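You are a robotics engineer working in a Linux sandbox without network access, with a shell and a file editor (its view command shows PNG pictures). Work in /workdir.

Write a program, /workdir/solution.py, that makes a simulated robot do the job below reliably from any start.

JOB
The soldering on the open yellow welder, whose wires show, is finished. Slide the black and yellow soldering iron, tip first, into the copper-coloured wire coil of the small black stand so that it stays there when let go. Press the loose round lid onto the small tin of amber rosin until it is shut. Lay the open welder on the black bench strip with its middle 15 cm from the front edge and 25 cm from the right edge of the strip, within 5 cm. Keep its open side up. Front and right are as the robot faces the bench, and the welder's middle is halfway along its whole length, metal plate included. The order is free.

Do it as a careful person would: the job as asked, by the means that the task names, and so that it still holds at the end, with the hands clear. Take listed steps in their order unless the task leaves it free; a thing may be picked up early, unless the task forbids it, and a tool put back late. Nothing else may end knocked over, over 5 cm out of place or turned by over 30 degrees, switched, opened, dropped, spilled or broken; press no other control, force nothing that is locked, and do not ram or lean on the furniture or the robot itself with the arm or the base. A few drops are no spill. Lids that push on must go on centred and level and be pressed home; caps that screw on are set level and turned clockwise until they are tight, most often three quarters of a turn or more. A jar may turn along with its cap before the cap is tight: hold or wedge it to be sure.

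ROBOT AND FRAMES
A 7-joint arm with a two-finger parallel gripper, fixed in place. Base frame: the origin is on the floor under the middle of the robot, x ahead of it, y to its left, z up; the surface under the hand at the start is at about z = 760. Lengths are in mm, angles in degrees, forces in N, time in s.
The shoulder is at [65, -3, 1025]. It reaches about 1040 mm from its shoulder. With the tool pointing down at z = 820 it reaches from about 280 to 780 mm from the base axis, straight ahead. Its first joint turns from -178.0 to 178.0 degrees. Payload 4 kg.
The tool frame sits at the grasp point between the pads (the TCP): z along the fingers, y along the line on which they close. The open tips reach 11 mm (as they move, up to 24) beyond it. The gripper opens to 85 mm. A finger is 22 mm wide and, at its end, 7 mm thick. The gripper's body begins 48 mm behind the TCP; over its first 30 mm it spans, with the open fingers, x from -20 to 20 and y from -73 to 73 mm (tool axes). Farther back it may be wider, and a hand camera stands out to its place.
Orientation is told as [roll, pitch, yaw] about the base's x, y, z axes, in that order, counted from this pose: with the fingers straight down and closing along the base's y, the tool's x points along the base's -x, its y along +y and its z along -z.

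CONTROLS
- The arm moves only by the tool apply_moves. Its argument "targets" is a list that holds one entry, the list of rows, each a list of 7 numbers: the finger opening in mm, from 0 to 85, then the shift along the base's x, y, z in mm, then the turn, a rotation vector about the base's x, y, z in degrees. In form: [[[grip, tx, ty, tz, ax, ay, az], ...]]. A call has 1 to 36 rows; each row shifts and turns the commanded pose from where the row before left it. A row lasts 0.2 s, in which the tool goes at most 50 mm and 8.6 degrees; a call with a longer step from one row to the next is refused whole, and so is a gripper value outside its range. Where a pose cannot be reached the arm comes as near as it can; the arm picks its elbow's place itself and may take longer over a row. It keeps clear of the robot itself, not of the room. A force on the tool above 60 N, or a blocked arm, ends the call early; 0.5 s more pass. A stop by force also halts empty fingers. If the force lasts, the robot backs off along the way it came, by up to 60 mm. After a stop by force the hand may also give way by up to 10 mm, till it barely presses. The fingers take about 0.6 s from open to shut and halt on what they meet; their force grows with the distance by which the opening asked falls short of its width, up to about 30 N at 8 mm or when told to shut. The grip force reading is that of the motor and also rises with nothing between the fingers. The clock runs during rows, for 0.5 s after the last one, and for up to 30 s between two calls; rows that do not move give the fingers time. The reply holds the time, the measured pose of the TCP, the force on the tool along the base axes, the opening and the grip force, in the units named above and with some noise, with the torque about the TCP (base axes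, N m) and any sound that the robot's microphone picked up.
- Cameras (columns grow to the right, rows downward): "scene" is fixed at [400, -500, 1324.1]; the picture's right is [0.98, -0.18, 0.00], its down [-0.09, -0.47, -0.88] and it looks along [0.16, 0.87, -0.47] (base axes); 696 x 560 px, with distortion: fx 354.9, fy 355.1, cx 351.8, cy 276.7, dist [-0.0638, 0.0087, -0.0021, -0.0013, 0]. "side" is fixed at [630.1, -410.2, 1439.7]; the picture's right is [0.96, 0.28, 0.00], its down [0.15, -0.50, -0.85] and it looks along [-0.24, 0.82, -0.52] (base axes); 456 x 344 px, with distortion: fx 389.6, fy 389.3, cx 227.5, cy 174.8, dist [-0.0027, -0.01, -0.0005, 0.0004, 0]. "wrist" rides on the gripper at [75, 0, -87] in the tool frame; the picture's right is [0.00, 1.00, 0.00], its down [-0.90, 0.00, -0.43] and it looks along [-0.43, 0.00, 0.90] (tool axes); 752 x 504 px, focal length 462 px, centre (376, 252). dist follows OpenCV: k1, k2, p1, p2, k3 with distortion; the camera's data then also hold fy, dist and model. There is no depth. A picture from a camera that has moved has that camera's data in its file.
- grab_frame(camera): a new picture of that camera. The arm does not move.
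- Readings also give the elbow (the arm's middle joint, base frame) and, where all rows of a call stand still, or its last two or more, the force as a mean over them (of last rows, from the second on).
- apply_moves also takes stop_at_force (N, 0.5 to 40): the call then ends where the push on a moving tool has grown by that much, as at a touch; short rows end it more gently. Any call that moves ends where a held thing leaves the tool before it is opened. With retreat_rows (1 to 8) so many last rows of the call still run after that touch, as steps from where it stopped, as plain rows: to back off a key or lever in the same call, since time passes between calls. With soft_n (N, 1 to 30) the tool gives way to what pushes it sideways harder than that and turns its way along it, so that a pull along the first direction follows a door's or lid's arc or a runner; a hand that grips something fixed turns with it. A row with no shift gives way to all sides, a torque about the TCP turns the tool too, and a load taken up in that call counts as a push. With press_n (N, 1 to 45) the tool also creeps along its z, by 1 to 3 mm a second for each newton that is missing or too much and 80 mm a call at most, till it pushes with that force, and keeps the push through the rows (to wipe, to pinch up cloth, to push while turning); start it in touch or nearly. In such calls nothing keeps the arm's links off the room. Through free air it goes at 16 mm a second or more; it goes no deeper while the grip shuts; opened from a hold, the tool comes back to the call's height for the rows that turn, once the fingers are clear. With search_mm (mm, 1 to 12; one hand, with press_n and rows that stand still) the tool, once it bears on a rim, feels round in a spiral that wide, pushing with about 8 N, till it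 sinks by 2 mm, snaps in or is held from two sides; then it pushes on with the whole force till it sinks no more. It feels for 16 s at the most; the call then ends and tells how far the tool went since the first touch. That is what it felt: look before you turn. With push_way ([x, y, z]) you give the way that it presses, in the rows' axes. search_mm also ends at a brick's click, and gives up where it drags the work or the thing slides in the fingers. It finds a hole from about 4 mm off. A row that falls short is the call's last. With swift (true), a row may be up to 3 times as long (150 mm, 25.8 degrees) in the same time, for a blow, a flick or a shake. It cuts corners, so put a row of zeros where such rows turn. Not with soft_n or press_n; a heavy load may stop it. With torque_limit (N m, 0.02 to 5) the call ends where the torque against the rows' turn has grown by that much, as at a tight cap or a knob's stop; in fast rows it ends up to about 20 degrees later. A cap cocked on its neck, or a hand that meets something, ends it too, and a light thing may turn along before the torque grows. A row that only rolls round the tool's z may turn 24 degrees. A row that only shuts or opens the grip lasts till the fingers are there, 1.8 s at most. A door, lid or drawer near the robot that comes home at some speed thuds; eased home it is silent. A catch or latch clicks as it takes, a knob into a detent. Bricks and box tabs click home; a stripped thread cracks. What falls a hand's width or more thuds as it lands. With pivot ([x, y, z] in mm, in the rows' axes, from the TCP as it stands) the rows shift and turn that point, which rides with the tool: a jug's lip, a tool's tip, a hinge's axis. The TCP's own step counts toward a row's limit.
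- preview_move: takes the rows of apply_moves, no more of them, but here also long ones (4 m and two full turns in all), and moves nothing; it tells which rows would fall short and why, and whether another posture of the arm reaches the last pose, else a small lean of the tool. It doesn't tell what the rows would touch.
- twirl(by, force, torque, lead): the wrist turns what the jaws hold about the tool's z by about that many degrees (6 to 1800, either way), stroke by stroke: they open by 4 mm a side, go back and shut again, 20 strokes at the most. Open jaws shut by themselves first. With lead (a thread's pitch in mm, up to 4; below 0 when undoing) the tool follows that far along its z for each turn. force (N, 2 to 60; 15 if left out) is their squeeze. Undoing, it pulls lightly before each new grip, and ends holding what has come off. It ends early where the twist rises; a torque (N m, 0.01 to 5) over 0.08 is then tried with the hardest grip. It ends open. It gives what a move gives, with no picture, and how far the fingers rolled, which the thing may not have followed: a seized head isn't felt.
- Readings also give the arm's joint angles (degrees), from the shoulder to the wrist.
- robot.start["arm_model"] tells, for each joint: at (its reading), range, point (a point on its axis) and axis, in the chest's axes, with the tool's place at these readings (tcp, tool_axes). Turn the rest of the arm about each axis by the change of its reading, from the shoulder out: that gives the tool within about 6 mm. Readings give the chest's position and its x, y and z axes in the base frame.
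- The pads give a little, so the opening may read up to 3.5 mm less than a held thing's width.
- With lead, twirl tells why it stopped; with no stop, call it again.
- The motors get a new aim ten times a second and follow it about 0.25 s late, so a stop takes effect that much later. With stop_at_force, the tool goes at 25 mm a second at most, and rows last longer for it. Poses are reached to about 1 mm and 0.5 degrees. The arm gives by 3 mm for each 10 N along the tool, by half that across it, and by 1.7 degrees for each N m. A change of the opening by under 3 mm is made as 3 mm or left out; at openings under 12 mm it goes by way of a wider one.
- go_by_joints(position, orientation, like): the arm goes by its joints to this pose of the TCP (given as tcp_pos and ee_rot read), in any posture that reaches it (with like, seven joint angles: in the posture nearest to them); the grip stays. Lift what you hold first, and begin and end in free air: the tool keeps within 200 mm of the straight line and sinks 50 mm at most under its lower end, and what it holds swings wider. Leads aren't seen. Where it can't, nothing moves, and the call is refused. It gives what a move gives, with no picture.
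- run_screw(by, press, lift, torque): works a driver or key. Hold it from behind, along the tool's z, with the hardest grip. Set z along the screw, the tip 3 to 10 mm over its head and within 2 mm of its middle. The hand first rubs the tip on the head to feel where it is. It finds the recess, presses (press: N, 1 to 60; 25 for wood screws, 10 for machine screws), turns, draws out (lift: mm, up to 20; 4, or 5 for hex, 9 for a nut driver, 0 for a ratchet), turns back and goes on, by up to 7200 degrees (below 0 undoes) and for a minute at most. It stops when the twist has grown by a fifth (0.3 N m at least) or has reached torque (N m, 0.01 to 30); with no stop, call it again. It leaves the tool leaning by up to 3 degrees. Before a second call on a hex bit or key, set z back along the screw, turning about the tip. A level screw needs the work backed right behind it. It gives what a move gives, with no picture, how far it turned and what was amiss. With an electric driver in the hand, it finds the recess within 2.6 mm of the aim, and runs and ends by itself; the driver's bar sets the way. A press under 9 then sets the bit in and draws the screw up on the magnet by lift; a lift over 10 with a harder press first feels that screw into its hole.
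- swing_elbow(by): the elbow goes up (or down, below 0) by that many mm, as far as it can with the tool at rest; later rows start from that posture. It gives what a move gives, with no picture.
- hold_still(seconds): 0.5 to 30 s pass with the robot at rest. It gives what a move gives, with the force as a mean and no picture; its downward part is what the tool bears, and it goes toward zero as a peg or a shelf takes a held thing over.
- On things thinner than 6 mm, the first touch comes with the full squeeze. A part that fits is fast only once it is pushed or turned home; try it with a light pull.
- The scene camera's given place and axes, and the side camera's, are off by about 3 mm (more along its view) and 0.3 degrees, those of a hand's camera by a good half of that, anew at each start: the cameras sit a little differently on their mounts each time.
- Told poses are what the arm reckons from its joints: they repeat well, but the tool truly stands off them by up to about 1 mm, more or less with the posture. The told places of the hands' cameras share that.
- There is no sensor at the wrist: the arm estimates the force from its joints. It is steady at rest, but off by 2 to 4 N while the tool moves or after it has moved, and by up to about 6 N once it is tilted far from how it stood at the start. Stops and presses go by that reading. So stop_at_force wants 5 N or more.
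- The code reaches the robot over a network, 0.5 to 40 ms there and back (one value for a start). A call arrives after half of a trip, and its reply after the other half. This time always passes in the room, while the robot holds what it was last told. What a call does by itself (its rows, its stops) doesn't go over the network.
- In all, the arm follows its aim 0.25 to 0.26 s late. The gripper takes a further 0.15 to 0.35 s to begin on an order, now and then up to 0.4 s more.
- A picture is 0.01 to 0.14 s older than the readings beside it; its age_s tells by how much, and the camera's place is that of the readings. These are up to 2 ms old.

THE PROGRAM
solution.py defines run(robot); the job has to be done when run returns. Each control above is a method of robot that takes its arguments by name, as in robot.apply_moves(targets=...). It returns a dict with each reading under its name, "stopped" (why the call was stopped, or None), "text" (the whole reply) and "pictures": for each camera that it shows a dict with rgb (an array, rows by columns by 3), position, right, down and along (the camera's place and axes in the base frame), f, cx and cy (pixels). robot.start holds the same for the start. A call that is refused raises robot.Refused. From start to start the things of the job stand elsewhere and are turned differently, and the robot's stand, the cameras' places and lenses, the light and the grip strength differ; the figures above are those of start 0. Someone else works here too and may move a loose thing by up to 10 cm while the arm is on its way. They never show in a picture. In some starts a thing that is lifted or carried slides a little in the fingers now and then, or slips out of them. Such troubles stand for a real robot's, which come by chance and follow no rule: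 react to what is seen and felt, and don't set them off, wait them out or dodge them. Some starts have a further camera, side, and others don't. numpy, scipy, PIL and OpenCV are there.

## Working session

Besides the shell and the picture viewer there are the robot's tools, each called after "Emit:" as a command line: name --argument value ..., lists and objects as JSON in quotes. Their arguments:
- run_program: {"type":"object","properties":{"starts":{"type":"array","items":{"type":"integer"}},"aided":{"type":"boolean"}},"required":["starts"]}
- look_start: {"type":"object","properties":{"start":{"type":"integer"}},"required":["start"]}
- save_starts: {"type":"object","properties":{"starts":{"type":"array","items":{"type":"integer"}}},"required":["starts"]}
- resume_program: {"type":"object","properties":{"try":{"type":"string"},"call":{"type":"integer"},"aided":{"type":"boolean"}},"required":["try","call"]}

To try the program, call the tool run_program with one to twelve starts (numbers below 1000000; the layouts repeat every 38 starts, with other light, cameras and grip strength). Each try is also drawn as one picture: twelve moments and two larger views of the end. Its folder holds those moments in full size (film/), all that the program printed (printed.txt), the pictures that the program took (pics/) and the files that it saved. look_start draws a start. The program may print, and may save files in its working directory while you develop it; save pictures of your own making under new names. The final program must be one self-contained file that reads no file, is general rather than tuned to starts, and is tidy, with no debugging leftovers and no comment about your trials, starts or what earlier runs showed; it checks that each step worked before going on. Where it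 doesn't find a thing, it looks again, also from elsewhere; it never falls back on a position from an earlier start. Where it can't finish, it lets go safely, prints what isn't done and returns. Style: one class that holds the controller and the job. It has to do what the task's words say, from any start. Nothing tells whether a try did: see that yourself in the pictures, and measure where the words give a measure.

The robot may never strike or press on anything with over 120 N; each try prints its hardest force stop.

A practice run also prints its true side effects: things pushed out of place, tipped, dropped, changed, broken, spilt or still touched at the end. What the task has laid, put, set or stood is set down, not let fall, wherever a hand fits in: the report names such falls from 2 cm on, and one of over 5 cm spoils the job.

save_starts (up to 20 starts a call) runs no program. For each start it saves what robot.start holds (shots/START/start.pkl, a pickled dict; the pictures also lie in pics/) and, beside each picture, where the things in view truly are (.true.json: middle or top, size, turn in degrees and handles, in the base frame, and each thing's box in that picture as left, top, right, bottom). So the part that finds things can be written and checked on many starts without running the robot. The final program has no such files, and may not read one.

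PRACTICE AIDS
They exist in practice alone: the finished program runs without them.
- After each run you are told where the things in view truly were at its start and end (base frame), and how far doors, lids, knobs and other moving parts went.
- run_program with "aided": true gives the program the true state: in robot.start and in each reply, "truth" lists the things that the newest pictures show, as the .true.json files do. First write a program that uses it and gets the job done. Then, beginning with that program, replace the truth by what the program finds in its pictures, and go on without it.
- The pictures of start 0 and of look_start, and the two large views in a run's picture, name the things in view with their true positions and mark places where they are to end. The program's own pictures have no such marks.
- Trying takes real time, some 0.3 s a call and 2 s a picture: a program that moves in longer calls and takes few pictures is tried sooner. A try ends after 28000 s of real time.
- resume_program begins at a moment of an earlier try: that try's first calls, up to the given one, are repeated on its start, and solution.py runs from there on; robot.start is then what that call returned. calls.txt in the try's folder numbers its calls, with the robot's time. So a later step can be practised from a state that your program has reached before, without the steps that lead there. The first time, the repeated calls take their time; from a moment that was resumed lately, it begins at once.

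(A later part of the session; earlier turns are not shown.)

```bash
cd /workdir/dev; grep -n 'last_score' main.py; grep -v 'self.last_score' main.py > ../solution.py; cp ../solution.py sol_v4.py; python -c "import ast;ast.parse(open('/workdir/solution.py').read())"; wc -l ../solution.py; sed -n 1,420p ../solution.py
```

```text
295:        self.last_score = score
558:        self.last_score = best_score
572:            self.last_score = across.max()
1111 ../solution.py
"""Shut the rosin tin, stow the soldering iron and lay the open welder on the bench strip.

Everything is found with the wrist camera: colour patterns give rough places, and outlines
fitted to the picture's edges give exact ones. The pose of a thing is the array
[x, y, z, azimuth, elevation] of its origin and its long axis, in mm and degrees.
"""
import itertools

import cv2
import numpy as np
from scipy.ndimage import gaussian_filter1d, map_coordinates
from scipy.optimize import least_squares
from scipy.spatial.distance import cdist
from scipy.spatial.transform import Rotation

X, Y, UP = np.eye(3)
BENCH = 760.0


# ---------------------------------------------------------------- geometry

def unit(vector):
    return vector / np.linalg.norm(vector)


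def heading(azimuth):
    return np.array([np.cos(np.radians(azimuth)), np.sin(np.radians(azimuth)), 0.0])


def azimuth_of(vector):
    return np.degrees(np.arctan2(vector[1], vector[0]))


def wrap(angle):
    return (angle + 180) % 360 - 180


def apart(a, b):
    """Level distance between two points or poses."""
    return np.hypot(a[0] - b[0], a[1] - b[1])


def ramp(value, low, high):
    return np.clip((value - low) / (high - low), 0, 1)


def axes_of(pose):
    """Axes of one pose, or of an array of poses."""
    return Rotation.from_euler("ZY", pose[..., 3:] * [1, -1], degrees=True).as_matrix()


def placed(pose, points):
    """Points of a thing's own frame in the base frame."""
    return pose[:3] + np.asarray(points) @ axes_of(pose).T


def hand_axes(azimuth, tilt):
    """Tool axes with the camera towards azimuth and the fingers swung that way by tilt."""
    return axes_of(np.array([0, 0, 0, azimuth, tilt])) * [1, -1, -1]


def lattice(*values):
    return np.array(list(itertools.product(*values)), float)


def arc(centre, first, second, radius, start=0, end=354, count=60):
    angles = np.radians(np.linspace(start, end, count))[:, None]
    return centre + radius * (np.cos(angles) * first + np.sin(angles) * second)


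def facing(pose, eye):
    """A thing's long axis, the direction across it towards the eye, and the third one."""
    along = axes_of(pose)[:, 0]
    side = unit(np.cross(along, eye - pose[:3]))
    return along, np.cross(side, along), side


# ---------------------------------------------------------------- the robot

SHOULDER = np.array([60.0, 0.0, 1025.0])
WRIST_TO_TCP = 309.5
WRIST_REACH = 726.0
FINGER_SHADE = np.array([[160, 300], [222, 300], [232, 378], [170, 504], [0, 504], [0, 440]])
PAD_EDGES = [np.linspace([x, side * y0, z0], [x, side * y1, z1], 12)
             for side in (-1, 1)
             for x, y0, z0, y1, z1 in ((11, 44.13, -24, 44.13, 4), (11, 49.24, -24, 49.24, 4),
                                       (11, 45, 7.86, 48.5, 7.86), (11, 45, -26.16, 48.5, -26.16),
                                       (-11, 42.64, -22, 42.64, 2))]


def hand_boxes(opening):
    """Opposite corners of boxes round pad, finger link, knuckle, wrist and camera (tool frame, y > 0)."""
    y = opening / 2
    return [((-11, y, -26), (11, y + 7, 20)), ((-13, y, -48), (13, y + 31, -21 - y / 4)),
            ((-20, 0, -95), (20, 63 + y / 4, -48)), ((-40, 0, -250), (40, 45, -90)),
            ((40, 0, -110), (92, 42, -78))]


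# ---------------------------------------------------------------- the things
# Origins: the middle of the lid's top and of the tin's rim; the iron's axis where the yellow
# meets the collar (x to the tip); the middle of the coil's mouth (x into the coil); the
# middle of the welder's outline (x from the metal plate to the handle).

LID_RADIUS, TIN_RADIUS, SHUT_HEIGHT = 32.1, 30.1, 23.0
LID_GRIP, SIGHT_BEHIND, SIGHT_ABOVE = 9.5, 48.0, 38.0
IRON_TIP, IRON_GRIP = 103.5, -37.0
COIL_SLOPE, FULL_DEPTH = -35.0, 86.5
STAND_FOOT = lattice(range(-18, 78, 15), (-26, 0, 26), (-67,)) @ axes_of(np.array([0, 0, 0, 0, COIL_SLOPE]))
WELDER_AXIS = 28.5
GOAL_FROM_FRONT, GOAL_FROM_RIGHT = 150.0, 250.0

# Height of the origin and elevation of the long axis when the thing rests on the bench.
RESTING = {"lid": (8.0, 0.0), "tin": (20.0, 0.0), "iron": (13.0, 1.6),
           "stand": (76.0, COIL_SLOPE), "welder": (26.0, 0.0)}


def disc(radius, z=0.0):
    """Points just inside and just outside of a level circle."""
    return [np.vstack([arc(z * UP, X, Y, radius + way * gap, 0, 337.5, 16) for gap in (2, 6)])
            for way in (-1, 1)]


def band(x0, x1, half0, half1, y=0.0, z=0.0, bulge=0.0, ends=(0, 1)):
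    """Points just inside and just outside of a tapering band along x, flat or bulging."""
    sets = []
    for way in (-1, 1):
        points = []
        for gap in (2 * way, 4.5 * way):
            for k in np.linspace(0.15, 0.85, 2 + int((x1 - x0) / 25)):
                half = half0 + k * (half1 - half0) + gap
                points += [(x0 + k * (x1 - x0), y + side * half, z) for side in (-1, 1)]
            for end in ends:
                x, half = ((x0 - gap, half0), (x1 + gap, half1))[end]
                points += [(x, y + k * half, z + 0.9 * bulge * half) for k in (-0.4, 0.4)]
        sets.append(np.array(points))
    return sets


# A pattern lists (colour, points that have it, points that do not).
PATTERNS = {
    "lid": [("pale", disc(28)[0], disc(LID_RADIUS + 1, -4)[1]),
            ("edge", arc(0, X, Y, LID_RADIUS + 1, 0, 345, 24), disc(LID_RADIUS + 8, -8)[1])],
    "tin": [("amber", disc(28, -3)[0], disc(TIN_RADIUS)[1]),
            ("edge", arc(0, X, Y, TIN_RADIUS - 1, 0, 345, 24), disc(20, -3)[0])],
    "iron": [("glossy_yellow", *band(-25.6, 0, 9.7, 13, bulge=1)),
             ("glossy_yellow", *band(-82, -62, 10, 10.5, bulge=1)),
             ("bronze", *band(20, IRON_TIP, 5.8, 4.8, ends=(1,)))],
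    "stand": [("copper", arc(X, UP, Y, 12.5, 0, 337.5, 16),
               np.vstack([arc(-X, UP, Y, radius, 80, 280, 9) for radius in (18, 22)])),
              ("copper", *band(12, 72, 12.3, 8.3, bulge=1, ends=(1,)))],
    "welder": [("yellow", *band(5, 52, 59.5, 59.5, y=-1.5, z=1)),
               ("yellow", *band(56, 157, 16, 16, y=WELDER_AXIS, z=6, ends=(1,))),
               ("dark", lattice((-4,), range(4, 56, 7), (23,)),
                lattice((-34, 26), range(4, 56, 7), (6,))),
               ("light", lattice((-115, -80, -65), (18, 28, 38), (-5,)),
                lattice((-133, -131, -98, -96), (27, 29), (-6,)))],
}
LEAST_SCORE = {"lid": 0.42, "tin": 0.56, "iron": 0.42, "stand": 0.63, "welder": 0.42}


def circle_outline(*radii):
    return lambda pose, eye: [placed(pose, arc(0, X, Y, radius)) for radius in radii]


def iron_outline(pose, eye):
    """The borders of the yellow bands, the flanks of handle and shaft, and the tip."""
    along, front, side = facing(pose, eye)
    curves = [arc(pose[:3] + x * along, front, side, radius, -65, 65, 20)
              for x, radius in ((0, 12.8), (-25.6, 10.35), (-61.95, 10.5))]
    for x0, x1, radius, count in ((-68, -64, 10.5, 4), (-24, -17, 10.35, 6), (-4, -1.5, 12.8, 4),
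                                  (28, 66, 5.3, 16), (85, 92, 4.5, 4)):
        graze = np.degrees(np.arccos(radius / ((eye - pose[:3]) @ front)))
        for point in arc(pose[:3], front, side, radius, -graze, graze, 2):
            curves.append(np.linspace(point + x0 * along, point + x1 * along, count))
    nose = pose[:3] + (IRON_TIP - 2.7) * along
    return curves + [arc(nose, unit(np.cross(side, nose - eye)), side, 2.7, -50, 50, 9)]


def mouth_outline(pose, eye):
    """The edges of the ring at the mouth of the coil."""
    along, front, side = facing(pose, eye)
    return [arc(pose[:3], front, side, 15.4, 60, 300, 40), arc(pose[:3], front, side, 9.1, count=40),
            arc(pose[:3] + 4.8 * along, front, side, 15.4, -80, 80, 20)]


# The outline of a thing, and the picture channels in which it shows.
OUTLINES = {"lid": (circle_outline(LID_RADIUS), ("grey",)),
            "tin": (circle_outline(TIN_RADIUS, TIN_RADIUS - 1.2), ("grey",)),
            "iron": (iron_outline, ("warmth",)),
            "stand": (mouth_outline, ("grey", "warmth"))}


class BenchJob:
    """The controller and the job. A step that does not work raises RuntimeError."""

    def __init__(self, robot):
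        self.robot = robot
        self.opening = 85.0
        self.camera_shift = np.zeros(3)     # correction of the wrist camera's place, tool frame
        self.strip = None                   # (azimuth to the back, front edge, back edge)
        self.right_edge = None
        self.seen = {}                      # name: pose in which it was last seen or left
        self.held = None                    # name of the thing in the fingers
        self.held_width = 0.0
        self.grasp = None                   # the tool's place and axes in the held thing's frame
        self.unreached = []                 # tool poses that the arm fell short of
        self.slips = 0
        self.snapped = False
        self.lid_state = "loose"            # after a press: "home" or "jammed"
        self.hook_depths = [1.5, 3.0, 2.2] * 3      # few, since each hooking nudges the tin
        self.note(robot.start)

    # ------------------------------------------------------------ pictures

    def view_of(self, picture):
        """A picture as colour maps, balanced on its dark parts, with its camera's data."""
        rgb = picture["rgb"].astype(np.float32)
        grey = rgb.mean(2)
        low, high = np.percentile(grey, (5, 25))
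        rgb /= rgb[(grey >= low) & (grey <= high)].mean(0)
        red, green, blue = cv2.split(cv2.GaussianBlur(rgb, (0, 0), 1.0))
        level = (red + green + blue) / 3
        redness = (red - green) / (red + green + 0.2)
        light, yellow = ramp(level, 2.0, 2.8), ramp(green - blue, 0.6, 1.2)
        amber = ramp(red - blue, 0.8, 1.6) * ramp(redness, 0.04, 0.10)
        copper = (1 - yellow) * ramp(redness, 0.05, 0.11)
        relief = cv2.morphologyEx(np.log(level + 0.3), cv2.MORPH_GRADIENT, np.ones((5, 5), np.uint8))
        glare = ramp(picture["rgb"].min(2).astype(np.float32), 130, 200)
        clear = np.ones(grey.shape, np.float32)
        cv2.fillPoly(clear, [FINGER_SHADE.astype(np.int32)], 0)
        return dict(
            eye=picture["position"] + self.axes @ self.camera_shift, tcp=self.tcp, tool=self.axes,
            axes=np.column_stack([picture["right"], picture["down"], picture["along"]]),
            focal=picture["f"], centre=np.array([picture["cx"], picture["cy"]]) - 0.5,
            clear=clear * clear[:, ::-1], glare=glare, edge=ramp(relief, 0.2, 0.45),
            grey=rgb.mean(2), warmth=rgb[..., 0] - rgb[..., 2],
            light=light, dark=1 - ramp(level, 1.6, 2.6), amber=amber,
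            yellow=yellow, glossy_yellow=np.maximum(yellow, 0.55 * glare),
            pale=light * (1 - amber) * (1 - ramp(green - blue, 1.4, 2.0)),
            bronze=(1 - yellow) * ramp(redness, 0.02, 0.06),
            copper=cv2.morphologyEx(copper, cv2.MORPH_CLOSE, np.ones((7, 7), np.uint8)))

    def look(self):
        return self.view_of(self.robot.grab_frame(camera="wrist")["pictures"]["wrist"])

    @staticmethod
    def pixels(view, points):
        local = (points - view["eye"]) @ view["axes"]
        return view["centre"] + view["focal"] * local[..., :2] / np.maximum(local[..., 2:], 1.0)

    @staticmethod
    def sample(image, pixels, outside=0.0):
        return map_coordinates(image, [pixels[..., 1], pixels[..., 0]], order=1, cval=outside)

    def colour_at(self, views, colour, points):
        """The mean of a colour map over the views that show each point; NaN where none does."""
        total = weight = 0.0
        for view in views:
            pixels = self.pixels(view, points)
            trust = self.sample(view["clear"], pixels)
            if colour in ("amber", "pale"):     # glare makes the rosin look like the lid
                trust *= 1 - 0.9 * self.sample(view["glare"], pixels)
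            total, weight = total + trust * self.sample(view[colour], pixels), weight + trust
        return total / np.where(weight > 0.05, weight, np.nan)

    def search(self, views, name, centre, radius):
        """The best pose of a thing resting on the bench near centre, or None."""
        cell, border = 3.0, 56
        height, elevation = RESTING[name]
        size = 2 * int(radius / cell) + 1
        offsets = cell * (np.arange(size + 2 * border) - size // 2 - border)
        ground = np.stack(np.meshgrid(centre[0] + offsets, centre[1] + offsets, BENCH + height,
                                      indexing="ij"), -1)[:, :, 0]
        layers = {}

        def mean_map(colour, points):
            total = np.zeros((size, size), np.float32)
            for i, j, k in np.round(points / [cell, cell, 6]).astype(int) + [border, border, 0]:
                if (colour, k) not in layers:
                    layers[colour, k] = np.nan_to_num(self.colour_at(views, colour, ground + 6 * k * UP))
                total += layers[colour, k][i:i + size, j:j + size]
            return total / len(points)

        best, best_score = None, 0.0
        for azimuth in (0,) if name in ("lid", "tin") else range(0, 360, 5):
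            turn = axes_of(np.array([0, 0, 0, azimuth, elevation])).T
            score = np.prod([np.maximum(mean_map(colour, inside @ turn)
                                        - mean_map(colour, outside @ turn), 0.01)
                             for colour, inside, outside in PATTERNS[name]], axis=0)
            i, j = np.unravel_index(score.argmax(), score.shape)
            if score[i, j] > best_score:
                best_score = score[i, j]
                best = np.r_[ground[i + border, j + border], azimuth, elevation]
        pose, score = self.match(views, name, best, (4, 4, 0, 5, 0))
        return pose if score > LEAST_SCORE[name] else None

    def match(self, views, name, pose, spans):
        """The pose near the given one that suits the pattern best, and its score from 0 to 1.

        The spans bound the change forwards, sideways, upwards, in azimuth and in elevation.
        """
        level = axes_of(pose * [1, 1, 1, 1, 0])
        for scale in (1, 0.4, 0.15):
            steps = lattice(*[np.linspace(-span, span, 7) * scale if span else (0,) for span in spans])
            poses = pose + np.hstack([steps[:, :3] @ level.T, steps[:, 3:]])
            turns = axes_of(poses).transpose(0, 2, 1)
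            contrasts = []
            for colour, *sets in PATTERNS[name]:
                values = [self.colour_at(views, colour, poses[:, None, :3] + points @ turns)
                          for points in sets]
                inside, outside = [np.nansum(v, 1) / np.maximum(np.isfinite(v).sum(1), v.shape[1] / 3)
                                   for v in values]
                if np.isfinite(values[0][len(poses) // 2]).mean() > 0.3:
                    contrasts.append(np.maximum(inside - outside, 0.01))
            if 2 * len(contrasts) < len(PATTERNS[name]):
                return pose, 0.0
            scores = np.prod(contrasts, axis=0) ** (1 / len(contrasts))
            pose = poses[scores >= 0.995 * scores.max()].mean(0)
        return pose, scores.max()

    def traced(self, view, curves):
        """The points of the curves in the picture, with their tangents and normals."""
        lines = [self.pixels(view, curve) for curve in curves]
        tangents = np.vstack([np.gradient(line, axis=0) for line in lines])
        tangents /= np.linalg.norm(tangents, axis=1, keepdims=True) + 1e-9
        return np.vstack(lines), tangents, tangents[:, ::-1] * [-1, 1]

    def edge_scores(self, view, curves, shifts):
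        """For each shift of the curves, how strong the edges are on which they then lie."""
        normals = self.traced(view, curves)[2]
        down, right = np.gradient(cv2.GaussianBlur(view["grey"], (0, 0), 1.2))
        pixels = self.pixels(view, np.vstack(curves) + shifts[:, None])
        slope = self.sample(right, pixels) * normals[:, 0] + self.sample(down, pixels) * normals[:, 1]
        return np.minimum(np.abs(slope), 0.18).mean(1)

    def edges_near(self, view, channels, curves, reach):
        """For each point of the curves: the edge within reach pixels, its normal and weight."""
        points, tangents, normals = self.traced(view, curves)
        offsets = np.arange(-reach - 1, reach + 1.1, 0.5)
        probes = points[:, None] + offsets[:, None] * normals[:, None]
        energy = 0.0
        for channel in channels:
            profile = np.mean([self.sample(view[channel], probes + k * tangents[:, None], np.nan)
                               for k in (-1.5, 0, 1.5)], axis=0)
            energy = energy + gaussian_filter1d(profile, 1.5, order=1, mode="nearest") ** 2
        slope = np.nan_to_num(np.sqrt(energy))
        peak = (slope * np.exp(-0.5 * (offsets / reach) ** 2))[:, 2:-2].argmax(1) + 2
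        before, at, after = (slope[np.arange(len(points)), peak + k] for k in (-1, 0, 1))
        fine = np.clip((before - after) / np.minimum(before - 2 * at + after, -1e-9), -2, 2) / 4
        return points + (offsets[peak] + fine)[:, None] * normals, normals, np.minimum(at / 0.045, 1)

    def misses(self, view, curves, edges):
        found, normals, weights = edges
        return ((self.pixels(view, np.vstack(curves)) - found) * normals).sum(1) * weights

    def fit(self, views, name, guess, doubt, reaches=(10, 6, 3, 2, 2)):
        """Fit a thing's outline; doubt tells how far each number of the guess may be off.

        Returns the pose and the share of the visible outline that lies on an edge.
        """
        outline, channels = OUTLINES[name]

        def errors(pose, edges):
            return np.concatenate([self.misses(view, outline(pose, view["eye"]), found)
                                   for view, found in zip(views, edges)])

        def cost(pose, edges, scale):
            error = errors(pose, edges) / scale
            return np.r_[np.sign(error) * np.sqrt(np.log1p(error ** 2)), (pose - guess) / doubt]

        pose = guess
        for reach in reaches:
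            edges = [self.edges_near(view, channels, outline(pose, view["eye"]), reach) for view in views]
            pose = least_squares(cost, pose, args=(edges, reach / 4), max_nfev=30).x
        weights = np.concatenate([found[2] for found in edges])
        hits = (weights > 0.8) & (np.abs(errors(pose, edges)) < 1.0)
        return pose, hits.sum() / max((weights > 0).sum(), len(weights) / 2)

    def fit_circle(self, view, name, guess):
        """Fit the lid's top or the tin's rim, level at the guessed height and near the guess."""
        shifts = lattice(*[np.arange(-14, 14, 0.35)] * 2, (0,))
        shift = shifts[self.edge_scores(view, OUTLINES[name][0](guess, view["eye"]), shifts).argmax()]
        return self.fit([view], name, guess + np.r_[shift, 0, 0], (3, 3, 0.1, 0.01, 0.01), (2, 2))

    def calibrate(self, views):
        """Correct the wrist camera's place by where the open finger pads show."""
        pads = [[view["tcp"] + edge @ view["tool"].T for edge in PAD_EDGES] for view in views]
        shifts = lattice(*[np.arange(-span, span, 0.6) for span in (5.5, 5.5, 7)])
        scores = sum(self.edge_scores(view, curves, -shifts @ view["tool"].T)
                     for view, curves in zip(views, pads))
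        shift = shifts[scores.argmax()]

        def shifted(by):
            return [dict(view, eye=view["eye"] + view["tool"] @ by) for view in views]

        def errors(by, edges):
            return np.concatenate([self.misses(*each) for each in zip(shifted(by), pads, edges)])

        for _ in range(2):
            edges = [self.edges_near(view, ("grey",), curves, 2) for view, curves in zip(shifted(shift), pads)]
            shift = least_squares(errors, shift, args=(edges,), loss="soft_l1", f_scale=0.3).x
        self.camera_shift = shift

    # ------------------------------------------------------------ motion

    @staticmethod
    def require(condition, trouble):
        if not condition:
            raise RuntimeError(trouble)

    def note(self, reply):
        """Take over the readings of a reply."""
        self.tcp = np.array(reply["tcp_pos"], float)
        self.axes = Rotation.from_euler("xyz", reply["ee_rot"], degrees=True).as_matrix() * [-1, 1, -1]
        self.aim = self.tcp, self.axes
        self.width, self.joints = reply["gripper_width"], reply["joint angles"]
        self.snapped |= "snap" in str(reply.get("heard"))
        return reply

    def run_rows(self, rows, **options):
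```

```bash
cd /workdir/dev; sed -n 420,800p ../solution.py
```

```text
    def run_rows(self, rows, **options):
        rows = [[float(value) for value in (self.opening, *row)] for row in rows]
        return self.note(self.robot.apply_moves(targets=[rows], **options))

    @staticmethod
    def change(start, end):
        """The shift and the turn from one tool pose to another."""
        return np.r_[end[0] - start[0], Rotation.from_matrix(end[1] @ start[1].T).as_rotvec(degrees=True)]

    def move(self, tcp, axes, step=40.0, touch=None, via=()):
        """Go in straight lines. With touch (N), stop at a touch; tells whether there was one."""
        poses, rows = [self.aim, *via, (tcp, axes), (tcp, axes)], []
        for change in map(self.change, poses, poses[1:]):
            count = 1 + int(max(np.linalg.norm(change[:3]) / step, np.linalg.norm(change[3:]) / 7.5))
            rows += [change / count] * count
        options = {"stop_at_force": touch} if touch else {}
        for first in range(0, len(rows), 36):
            reply = self.run_rows(rows[first:first + 36], **options)
            self.check_hold(reply)
            if "robot's body" in str(reply["stopped"]) and step > 6:
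                # Slower rows give the elbow time to swing aside.
                return self.move(tcp, axes, step / 3, touch)
            if reply["stopped"]:
                self.require(touch, "the arm met something")
                return True
        miss = self.change((tcp, axes), self.aim)
        if any(key.startswith("out of reach") for key in reply):
            if np.linalg.norm(miss) > 4:
                self.unreached.append((tcp, axes))
                raise RuntimeError("a pose was out of reach")
            self.aim = tcp, axes
        elif np.linalg.norm(miss) < 2.5:
            # Most of a small miss is the arm's scatter rather than an offset of the commanded pose.
            self.aim = tcp + miss[:3] / 3, Rotation.from_rotvec(miss[3:] / 3, degrees=True).as_matrix() @ axes
        return False

    def feel(self, tcp, axes, step):
        """Move until a touch. The force reading jumps as the arm sets off, so it has to repeat."""
        return self.move(tcp, axes, step, touch=7) and self.move(tcp, axes, min(step, 2), touch=11)

    def settle(self, tcp, axes, tolerance):
        """Trim the pose until the TCP is over the given one to within the tolerance."""
        for _ in range(8):
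            self.move(tcp, axes, 15)
            if apart(tcp, self.tcp) < tolerance and abs(tcp[2] - self.tcp[2]) < 1:
                break

    def rise(self, height):
        if self.tcp[2] < BENCH + height - 5:
            self.move(np.r_[self.tcp[:2], BENCH + height], self.axes, 25)

    def press_down(self, force, rows):
        self.run_rows(np.zeros((rows, 6)), press_n=force, push_way=[0, 0, -1])

    def set_opening(self, opening):
        self.opening = opening
        self.run_rows(np.zeros((1, 6)))

    def reachable(self, *poses):
        """Whether the arm can go through these poses, by the preview and by what it has tried."""
        for unreached in self.unreached:
            if apart(unreached[0], poses[-1][0]) < 50 and np.linalg.norm(self.change(unreached, poses[-1])[3:]) < 10:
                return False
        rows = [[float(value) for value in (self.opening, *self.change(start, end))]
                for start, end in zip((self.aim, *poses), poses)]
        return not self.robot.preview_move(targets=[rows]).get("would fall short")

    @staticmethod
    def wrist_offset(tcp, axes):
        return tcp - WRIST_TO_TCP * axes[:, 2] - SHOULDER

    def go_by_joints(self, tcp, axes, posture):
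        """Go through free air in about this posture. Tells whether the robot's body allowed it."""
        angles = Rotation.from_matrix(axes * [-1, 1, -1]).as_euler("xyz", degrees=True)
        stopped = self.note(self.robot.go_by_joints(position=tcp.tolist(), orientation=angles.tolist(),
                                                    like=posture.tolist()))["stopped"]
        self.require(not stopped or "robot's body" in str(stopped), "the arm met something")
        return not stopped

    def swing_aside(self, angle):
        """Turn the arm about its first joint alone, away from the post on its left."""
        turn = axes_of(np.array([0, 0, 0, -angle, 0]))
        self.go_by_joints(SHOULDER + turn @ (self.tcp - SHOULDER), turn @ self.axes,
                          np.r_[self.joints[0] - angle, self.joints[1:]])

    def look_from(self, eye, azimuth, tilt):
        """Take a picture from about there, with the elbow up and away from the post on the left."""
        axes = hand_axes(azimuth, tilt)
        tcp = eye - axes @ [75, 0, -87]
        wrist = self.wrist_offset(tcp, axes)
        outward, radius = azimuth_of(wrist), np.hypot(*wrist[:2])
        farthest = np.sqrt((WRIST_REACH - 25) ** 2 - wrist[2] ** 2)
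        tcp = tcp + heading(outward) * (np.clip(radius, 240, farthest) - radius)
        if self.opening < 85:
            self.set_opening(85)
        if self.tcp[2] < BENCH + 150:
            inward = -heading(azimuth_of(self.tcp - SHOULDER))
            stretched = np.linalg.norm(self.wrist_offset(self.tcp, self.axes)) > 650
            self.move(np.r_[self.tcp[:2], BENCH + 170] + 40 * stretched * inward, self.axes)
        lean = max(outward - 65, 0)
        posture = np.r_[outward - 1.5 * lean, 15 + 0.4 * lean, -1.5 * lean, 100, 0, 50, wrap(azimuth - outward)]
        try:
            if not self.go_by_joints(tcp, axes, posture):
                self.swing_aside(15)
                self.go_by_joints(tcp, axes, posture)
            self.run_rows(np.zeros((1, 6)))
        except self.robot.Refused:
            if self.reachable((tcp, axes)):
                self.move(tcp, axes, 25)
        return self.look()

    # ------------------------------------------------------------ finding things

    def on_bench(self, right, back, height=0.0):
        """The point so far to the right of the robot and behind the strip's front edge."""
        azimuth, front, _ = self.strip
        return right * heading(azimuth - 90) + (front + back) * heading(azimuth) + (BENCH + height) * UP

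    def find_strip(self, views):
        """The strip as two long parallel edges with the dark between them, or None."""
        cell = 3.0
        span = np.arange(-1000, 1000, cell)
        ground = np.stack(np.meshgrid(span, span, BENCH, indexing="ij"), -1)[:, :, 0]
        grey = np.log(np.clip(self.colour_at(views, "grey", ground), 0.9, 3))
        slopes = np.nan_to_num(np.stack(np.gradient(grey), -1))
        strong = np.linalg.norm(slopes, axis=-1) > 0.1
        points, slopes = ground[strong][:, :2], slopes[strong]
        best, best_score = None, 10.0
        for azimuth in np.arange(-135, 135, 0.25):
            normal = heading(azimuth)[:2]
            steps = np.histogram(points @ normal, 330, (0, 330 * cell), weights=slopes @ normal)[0]
            steps = np.convolve(steps, [1, 1.1, 1], "same")
            front = steps[:220].argmin()
            back = front + 50 + steps[front + 50:front + 135].argmax()
            score = np.sqrt(max(-steps[front], 0) * max(steps[back], 0))
            if score > best_score:
                best, best_score = (azimuth, cell * (front + 0.5), cell * (back + 0.5)), score
        return best

    def find_right_edge(self):
        """Look along the strip at a slant, so that it hides the dark frame below its end."""
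        azimuth, front, back = self.strip
        for start in (60, 160, 280, -100):
            view = self.look_from(self.on_bench(start, (back - front) / 2, 340), azimuth - 70, 55)
            rights = np.arange(start + 120, start + 620, 2.0)
            ground = np.array([self.on_bench(rights[:, None], behind)
                               for behind in np.linspace(15, back - front - 15, 40)])
            grey = np.log(np.clip(self.colour_at([view], "grey", ground), 0.5, 3))
            steps = np.nan_to_num(grey[:, 4:] - grey[:, :-4])
            across = np.percentile(steps, 45, axis=0)
            if across.max() > 0.2:
                first = np.argmax(across > max(0.2, 0.4 * across.max()))
                return rights[first + 2 + across[first:first + 6].argmax()]
        raise RuntimeError("the right edge of the strip was not found")

    def survey(self, behind, aim, stagger=0.0):
        """Look along the bench and note where the things of the job lie.

        The camera is so far behind the front edge, and looks at the line that is aim behind it.
        """
        azimuth, views = self.strip[0], []
        tilt = 25 + np.degrees(np.arctan2(aim - behind, 440))
        for right in (240, 25, -190, -405):
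            eye = self.on_bench(right + stagger, behind, 440)
            views.append(self.look_from(eye, azimuth + wrap(azimuth_of(eye) - azimuth) / 3, tilt))
        for name in PATTERNS:
            pose = self.search(views, name, self.on_bench(-90, 180), 680)
            if pose is not None:
                self.seen[name] = pose
        return views

    def find_bench(self):
        """Find the strip and the things and calibrate the camera, unless that has been done."""
        if self.camera_shift.any():
            return
        if azimuth_of(self.tcp - SHOULDER) > 85:
            self.swing_aside(azimuth_of(self.tcp - SHOULDER) - 70)
        start, views = azimuth_of(self.tcp - SHOULDER), []
        for turn, radius in ((0, 500), (-30, 540), (30, 540), (-70, 500), (70, 500)):
            eye = np.r_[SHOULDER[:2], BENCH + 440] + radius * heading(start + turn)
            views.append(self.look_from(eye, start + turn, 24))
            self.strip = self.find_strip(views)
            if self.strip is not None:
                break
        self.require(self.strip is not None, "the black strip was not found")
        views = self.survey(130, 175)
        self.strip = self.find_strip(views) or self.strip
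        self.calibrate(views)
        if "tin" not in self.seen:      # in glare it may have passed for the lid
            self.survey(240, 110)

    def look_at(self, point, lean=6.0, height=310.0):
        """A picture of a place; lean moves the camera from above it towards the front."""
        azimuth = self.strip[0] + wrap(azimuth_of(point) - self.strip[0]) / 3
        eye = np.r_[point[:2], BENCH + height] - height * np.tan(np.radians(lean)) * heading(azimuth)
        return self.look_from(eye, azimuth, lean + 18)

    def locate(self, name):
        """Look closely at a thing where it was last seen, else search the bench for it."""
        sweeps = [(240, 110, 0), (50, 150, 70), (160, 300, 70)]
        for sweep in (None, *(sweeps[::-1] if name == "welder" else sweeps)):
            if sweep:
                self.survey(*sweep)
            for lean in (6, 14, -6):
                if name not in self.seen:
                    break
                rough = self.seen.pop(name)
                view = self.look_at(rough, lean)
                pose = self.search([view], name, rough, 170)
                self.seen[name] = rough if pose is None else pose
                if pose is not None and apart(pose, rough) < 35:
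                    return pose, view
            self.seen.pop(name, None)
        raise RuntimeError(f"the {name} was not found")

    # ------------------------------------------------------------ handling things

    @staticmethod
    def points_of(name, pose):
        parts = [inside for _, inside, _ in PATTERNS[name]]
        return placed(pose, np.vstack(parts + [STAND_FOOT] if name == "stand" else parts))

    def others(self, ignored):
        """Points on the things of the job that are not ignored, and one at the robot's foot."""
        return np.vstack([np.zeros(3), *[self.points_of(name, pose)
                                         for name, pose in self.seen.items() if name not in ignored]])

    def clearance(self, points, *ignored):
        """The distance from these points to the nearest other thing."""
        return cdist(points, self.others(ignored)).min()

    def way_is_free(self, start, end):
        """Whether the held thing can go straight from one pose to another without being raised."""
        end = np.r_[end[:3], start[3] + wrap(end[3] - start[3]), end[4]]
        path = np.vstack([self.points_of(self.held, pose) for pose in np.linspace(start, end, 12)])
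        return self.clearance(path, self.held) > 40

    def room(self, tcp, axes, *ignored):
        """The clearance of the hand in this tool pose and on the way down to it."""
        points = (self.others(ignored) - tcp - lattice((0,), (0,), range(0, 90, 10))[:, None]) @ axes
        points[..., 1] = np.abs(points[..., 1])
        return min(np.linalg.norm(points - np.clip(points, *box), axis=-1).min()
                   for box in hand_boxes(85 if self.held else self.opening))

    def choose(self, poses, *ignored):
        """The first of these tool poses that is clear of other things and can be come down to."""
        for tcp, axes in sorted(poses, key=lambda pose: -min(self.room(*pose, *ignored), 20)):
            if (self.room(tcp, axes, *ignored) > 3 and np.linalg.norm(self.wrist_offset(tcp, axes)) < WRIST_REACH
                    and self.reachable((tcp + 60 * UP, axes), (tcp, axes))):
                return tcp, axes
        raise RuntimeError(f"the hand cannot get at the {ignored[0]}")

    def hover(self, tcp, axes, above):
        """Bring the empty hand over a tool pose, keeping above the things on the bench."""
        self.move(np.r_[tcp[:2], max(BENCH + 125, tcp[2] + above)], axes)
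        self.move(tcp + above * UP, axes, 25)

    def take(self, name, pose, tcp, axes, widths, opening=0.0, slack=3.0):
        """Come down round a thing and grip it; its width tells whether that worked."""
        self.feel(tcp, axes, 5)
        self.require(self.tcp[2] < tcp[2] + slack, f"a finger came down on something at the {name}")
        self.set_opening(opening)
        self.require(widths[0] < self.width < widths[1], f"the fingers missed the {name}")
        self.held, self.held_width, self.seen[name] = name, self.width, pose
        self.hold_as(pose)

    def hold_as(self, pose):
        """Note that the held thing now has this pose."""
        inverse = axes_of(pose).T
        self.grasp = inverse @ (self.tcp - pose[:3]), inverse @ self.axes

    def held_pose(self):
        axes = self.axes @ self.grasp[1].T
        return np.r_[self.tcp - axes @ self.grasp[0], azimuth_of(axes[:, 0]),
                     np.degrees(np.arcsin(axes[2, 0]))]

    def tool_for(self, pose, lift=0.0):
        """The tool pose that gives the held thing this pose, or one so much higher."""
        return placed(pose, self.grasp[0]) + lift * UP, axes_of(pose) @ self.grasp[1]

    def carry(self, pose, lift=0.0, step=20.0):
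        self.move(*self.tool_for(pose, lift), step)

    def check_hold(self, reply):
        empty = self.width < max(self.held_width - 8, self.opening + 1)
        if self.held and (empty or "left the tool" in str(reply["stopped"])):
            name, self.held = self.held, None
            self.slips += 1
            self.seen[name] = np.r_[self.held_pose()[:2], self.seen[name][2:]]
            self.set_opening(self.held_width + 12)
            raise RuntimeError(f"the {name} slipped out of the fingers")

    def release(self):
        self.held = None
        self.set_opening(min(85, self.width + 28))
        self.move(self.tcp + 55 * UP, self.axes, 15)

    def free_place(self, name, wanted):
        """The resting pose on the strip nearest to the wanted one that is clear of other things."""
        azimuth, front, back = self.strip
        height, elevation = RESTING[name]
        for shift in sorted(lattice(*[range(-240, 241, 20)] * 2), key=np.linalg.norm):
            pose = np.r_[wanted[:2] + shift, BENCH + height, wanted[3], elevation]
            points = self.points_of(name, pose)
            depths = points @ heading(azimuth)
            if (front + 25 < depths.min() and depths.max() < back - 10 and 400 < apart(pose, SHOULDER) < 690
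                    and self.clearance(points, name) > 45):
                return pose
        return np.r_[wanted[:2], BENCH + height, wanted[3], elevation]

    def lay_down(self, pose):
        """Carry the held thing over a resting pose, lower it until it touches, and let go."""
        self.carry(pose, max(self.held_pose()[2] - pose[2], 15), step=30)
        self.feel(*self.tool_for(pose, -1.5), 5)
        self.seen[self.held] = pose
        self.release()

    def let_go(self):
        """After a step that failed: set down what is held and take the hand away."""
        try:
            if self.held:
                self.lay_down(self.free_place(self.held, self.seen[self.held]))
        except (RuntimeError, self.robot.Refused):
            if self.held:
                self.feel(np.r_[self.tcp[:2], BENCH + 15], self.axes, 5)
                self.release()
        self.rise(100)

    # ------------------------------------------------------------ the tin

    def poses_over(self, centre, depth, tilts):
        """Tool poses that put the finger ends, depth beyond the TCP, round or on a point."""
        outward, poses = azimuth_of(centre - SHOULDER), []
        for tilt, turn in itertools.product(tilts, (0, -30, 30, -60, 60, -90, 90)):
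            axes = hand_axes(outward + turn, tilt)
            poses.append((centre - axes @ [-min(tilt / 2, 8), 0, depth] + tilt / 15 * UP, axes))
        return poses

    def measure_lid(self):
        """The lid's pose with its height and slope, from a wide and a near picture."""
        rough, wide = self.locate("lid")
        near = self.look_at(rough, -20, 240)
        guess, score = self.match([wide, near], "lid", np.r_[rough[:3] + 9 * UP, 0, 0], (6, 6, 15, 0, 0))
        fits = [self.fit([wide, near], "lid", np.r_[guess[:3], azimuth, 0], (5, 5, 5, 0.01, 3))
                for azimuth in (0, 45, 90, 135)]
        lid, share = max(fits, key=lambda fit: fit[1])
        del self.seen["lid"]
        self.require(score > 0.4 and share > 0.4, "the lid could not be measured")
        lid[4] = max(abs(pose[4]) for pose, _ in fits)
        self.seen["lid"] = lid
        return lid

    def take_lid(self, lid, tilts):
        """Grip the lid. It is sighted as the tin will be, so that the camera's errors cancel."""
        flat = lid[2] < BENCH + 12
        top = np.r_[lid[:2], BENCH + 8 if flat else lid[2] - 1]
        tcp, axes = self.choose(self.poses_over(top - 8 * UP, LID_GRIP + 8, tilts), "lid")
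        lid = np.r_[top, azimuth_of(axes[:, 0]), 0]
        behind = tcp - SIGHT_BEHIND * heading(lid[3])
        self.hover(behind if self.room(behind + SIGHT_ABOVE * UP, axes, "lid") > 10 else tcp, axes, SIGHT_ABOVE)
        if flat:
            found, share = self.fit_circle(self.look(), "lid", lid)
            self.require(share > 0.45, "the lid has been moved")
            lid[:2], tcp = found[:2], tcp + np.r_[found[:2] - top[:2], 0]
        self.move(tcp + 30 * UP, axes)
        self.take("lid", lid, tcp, axes, (61, 70))
        self.hold_as(lid + np.r_[((self.tcp - lid[:3]) @ axes[:, 1]) * axes[:, 1], 0, 0])

    def sight_tin(self, tin, azimuth):
        """With the lid in hand, get the tin into view just ahead of it and measure its rim."""
        def view_from(behind, height):
            pose = np.r_[tin[:2] - behind * heading(azimuth)[:2], BENCH + height, azimuth, 0]
            start = self.held_pose()
            if self.clearance(np.linspace(start[:3], pose[:3], 40), "lid", "tin", "iron") < 65:
                self.carry(start, BENCH + 115 - start[2])
                self.carry(pose, max(115 - height, 0))
            if self.clearance(pose[None, :3], "lid", "tin", "iron") > 60:
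                self.carry(pose)
            return self.look()

        for behind in (None, 30, 105, -45):
```

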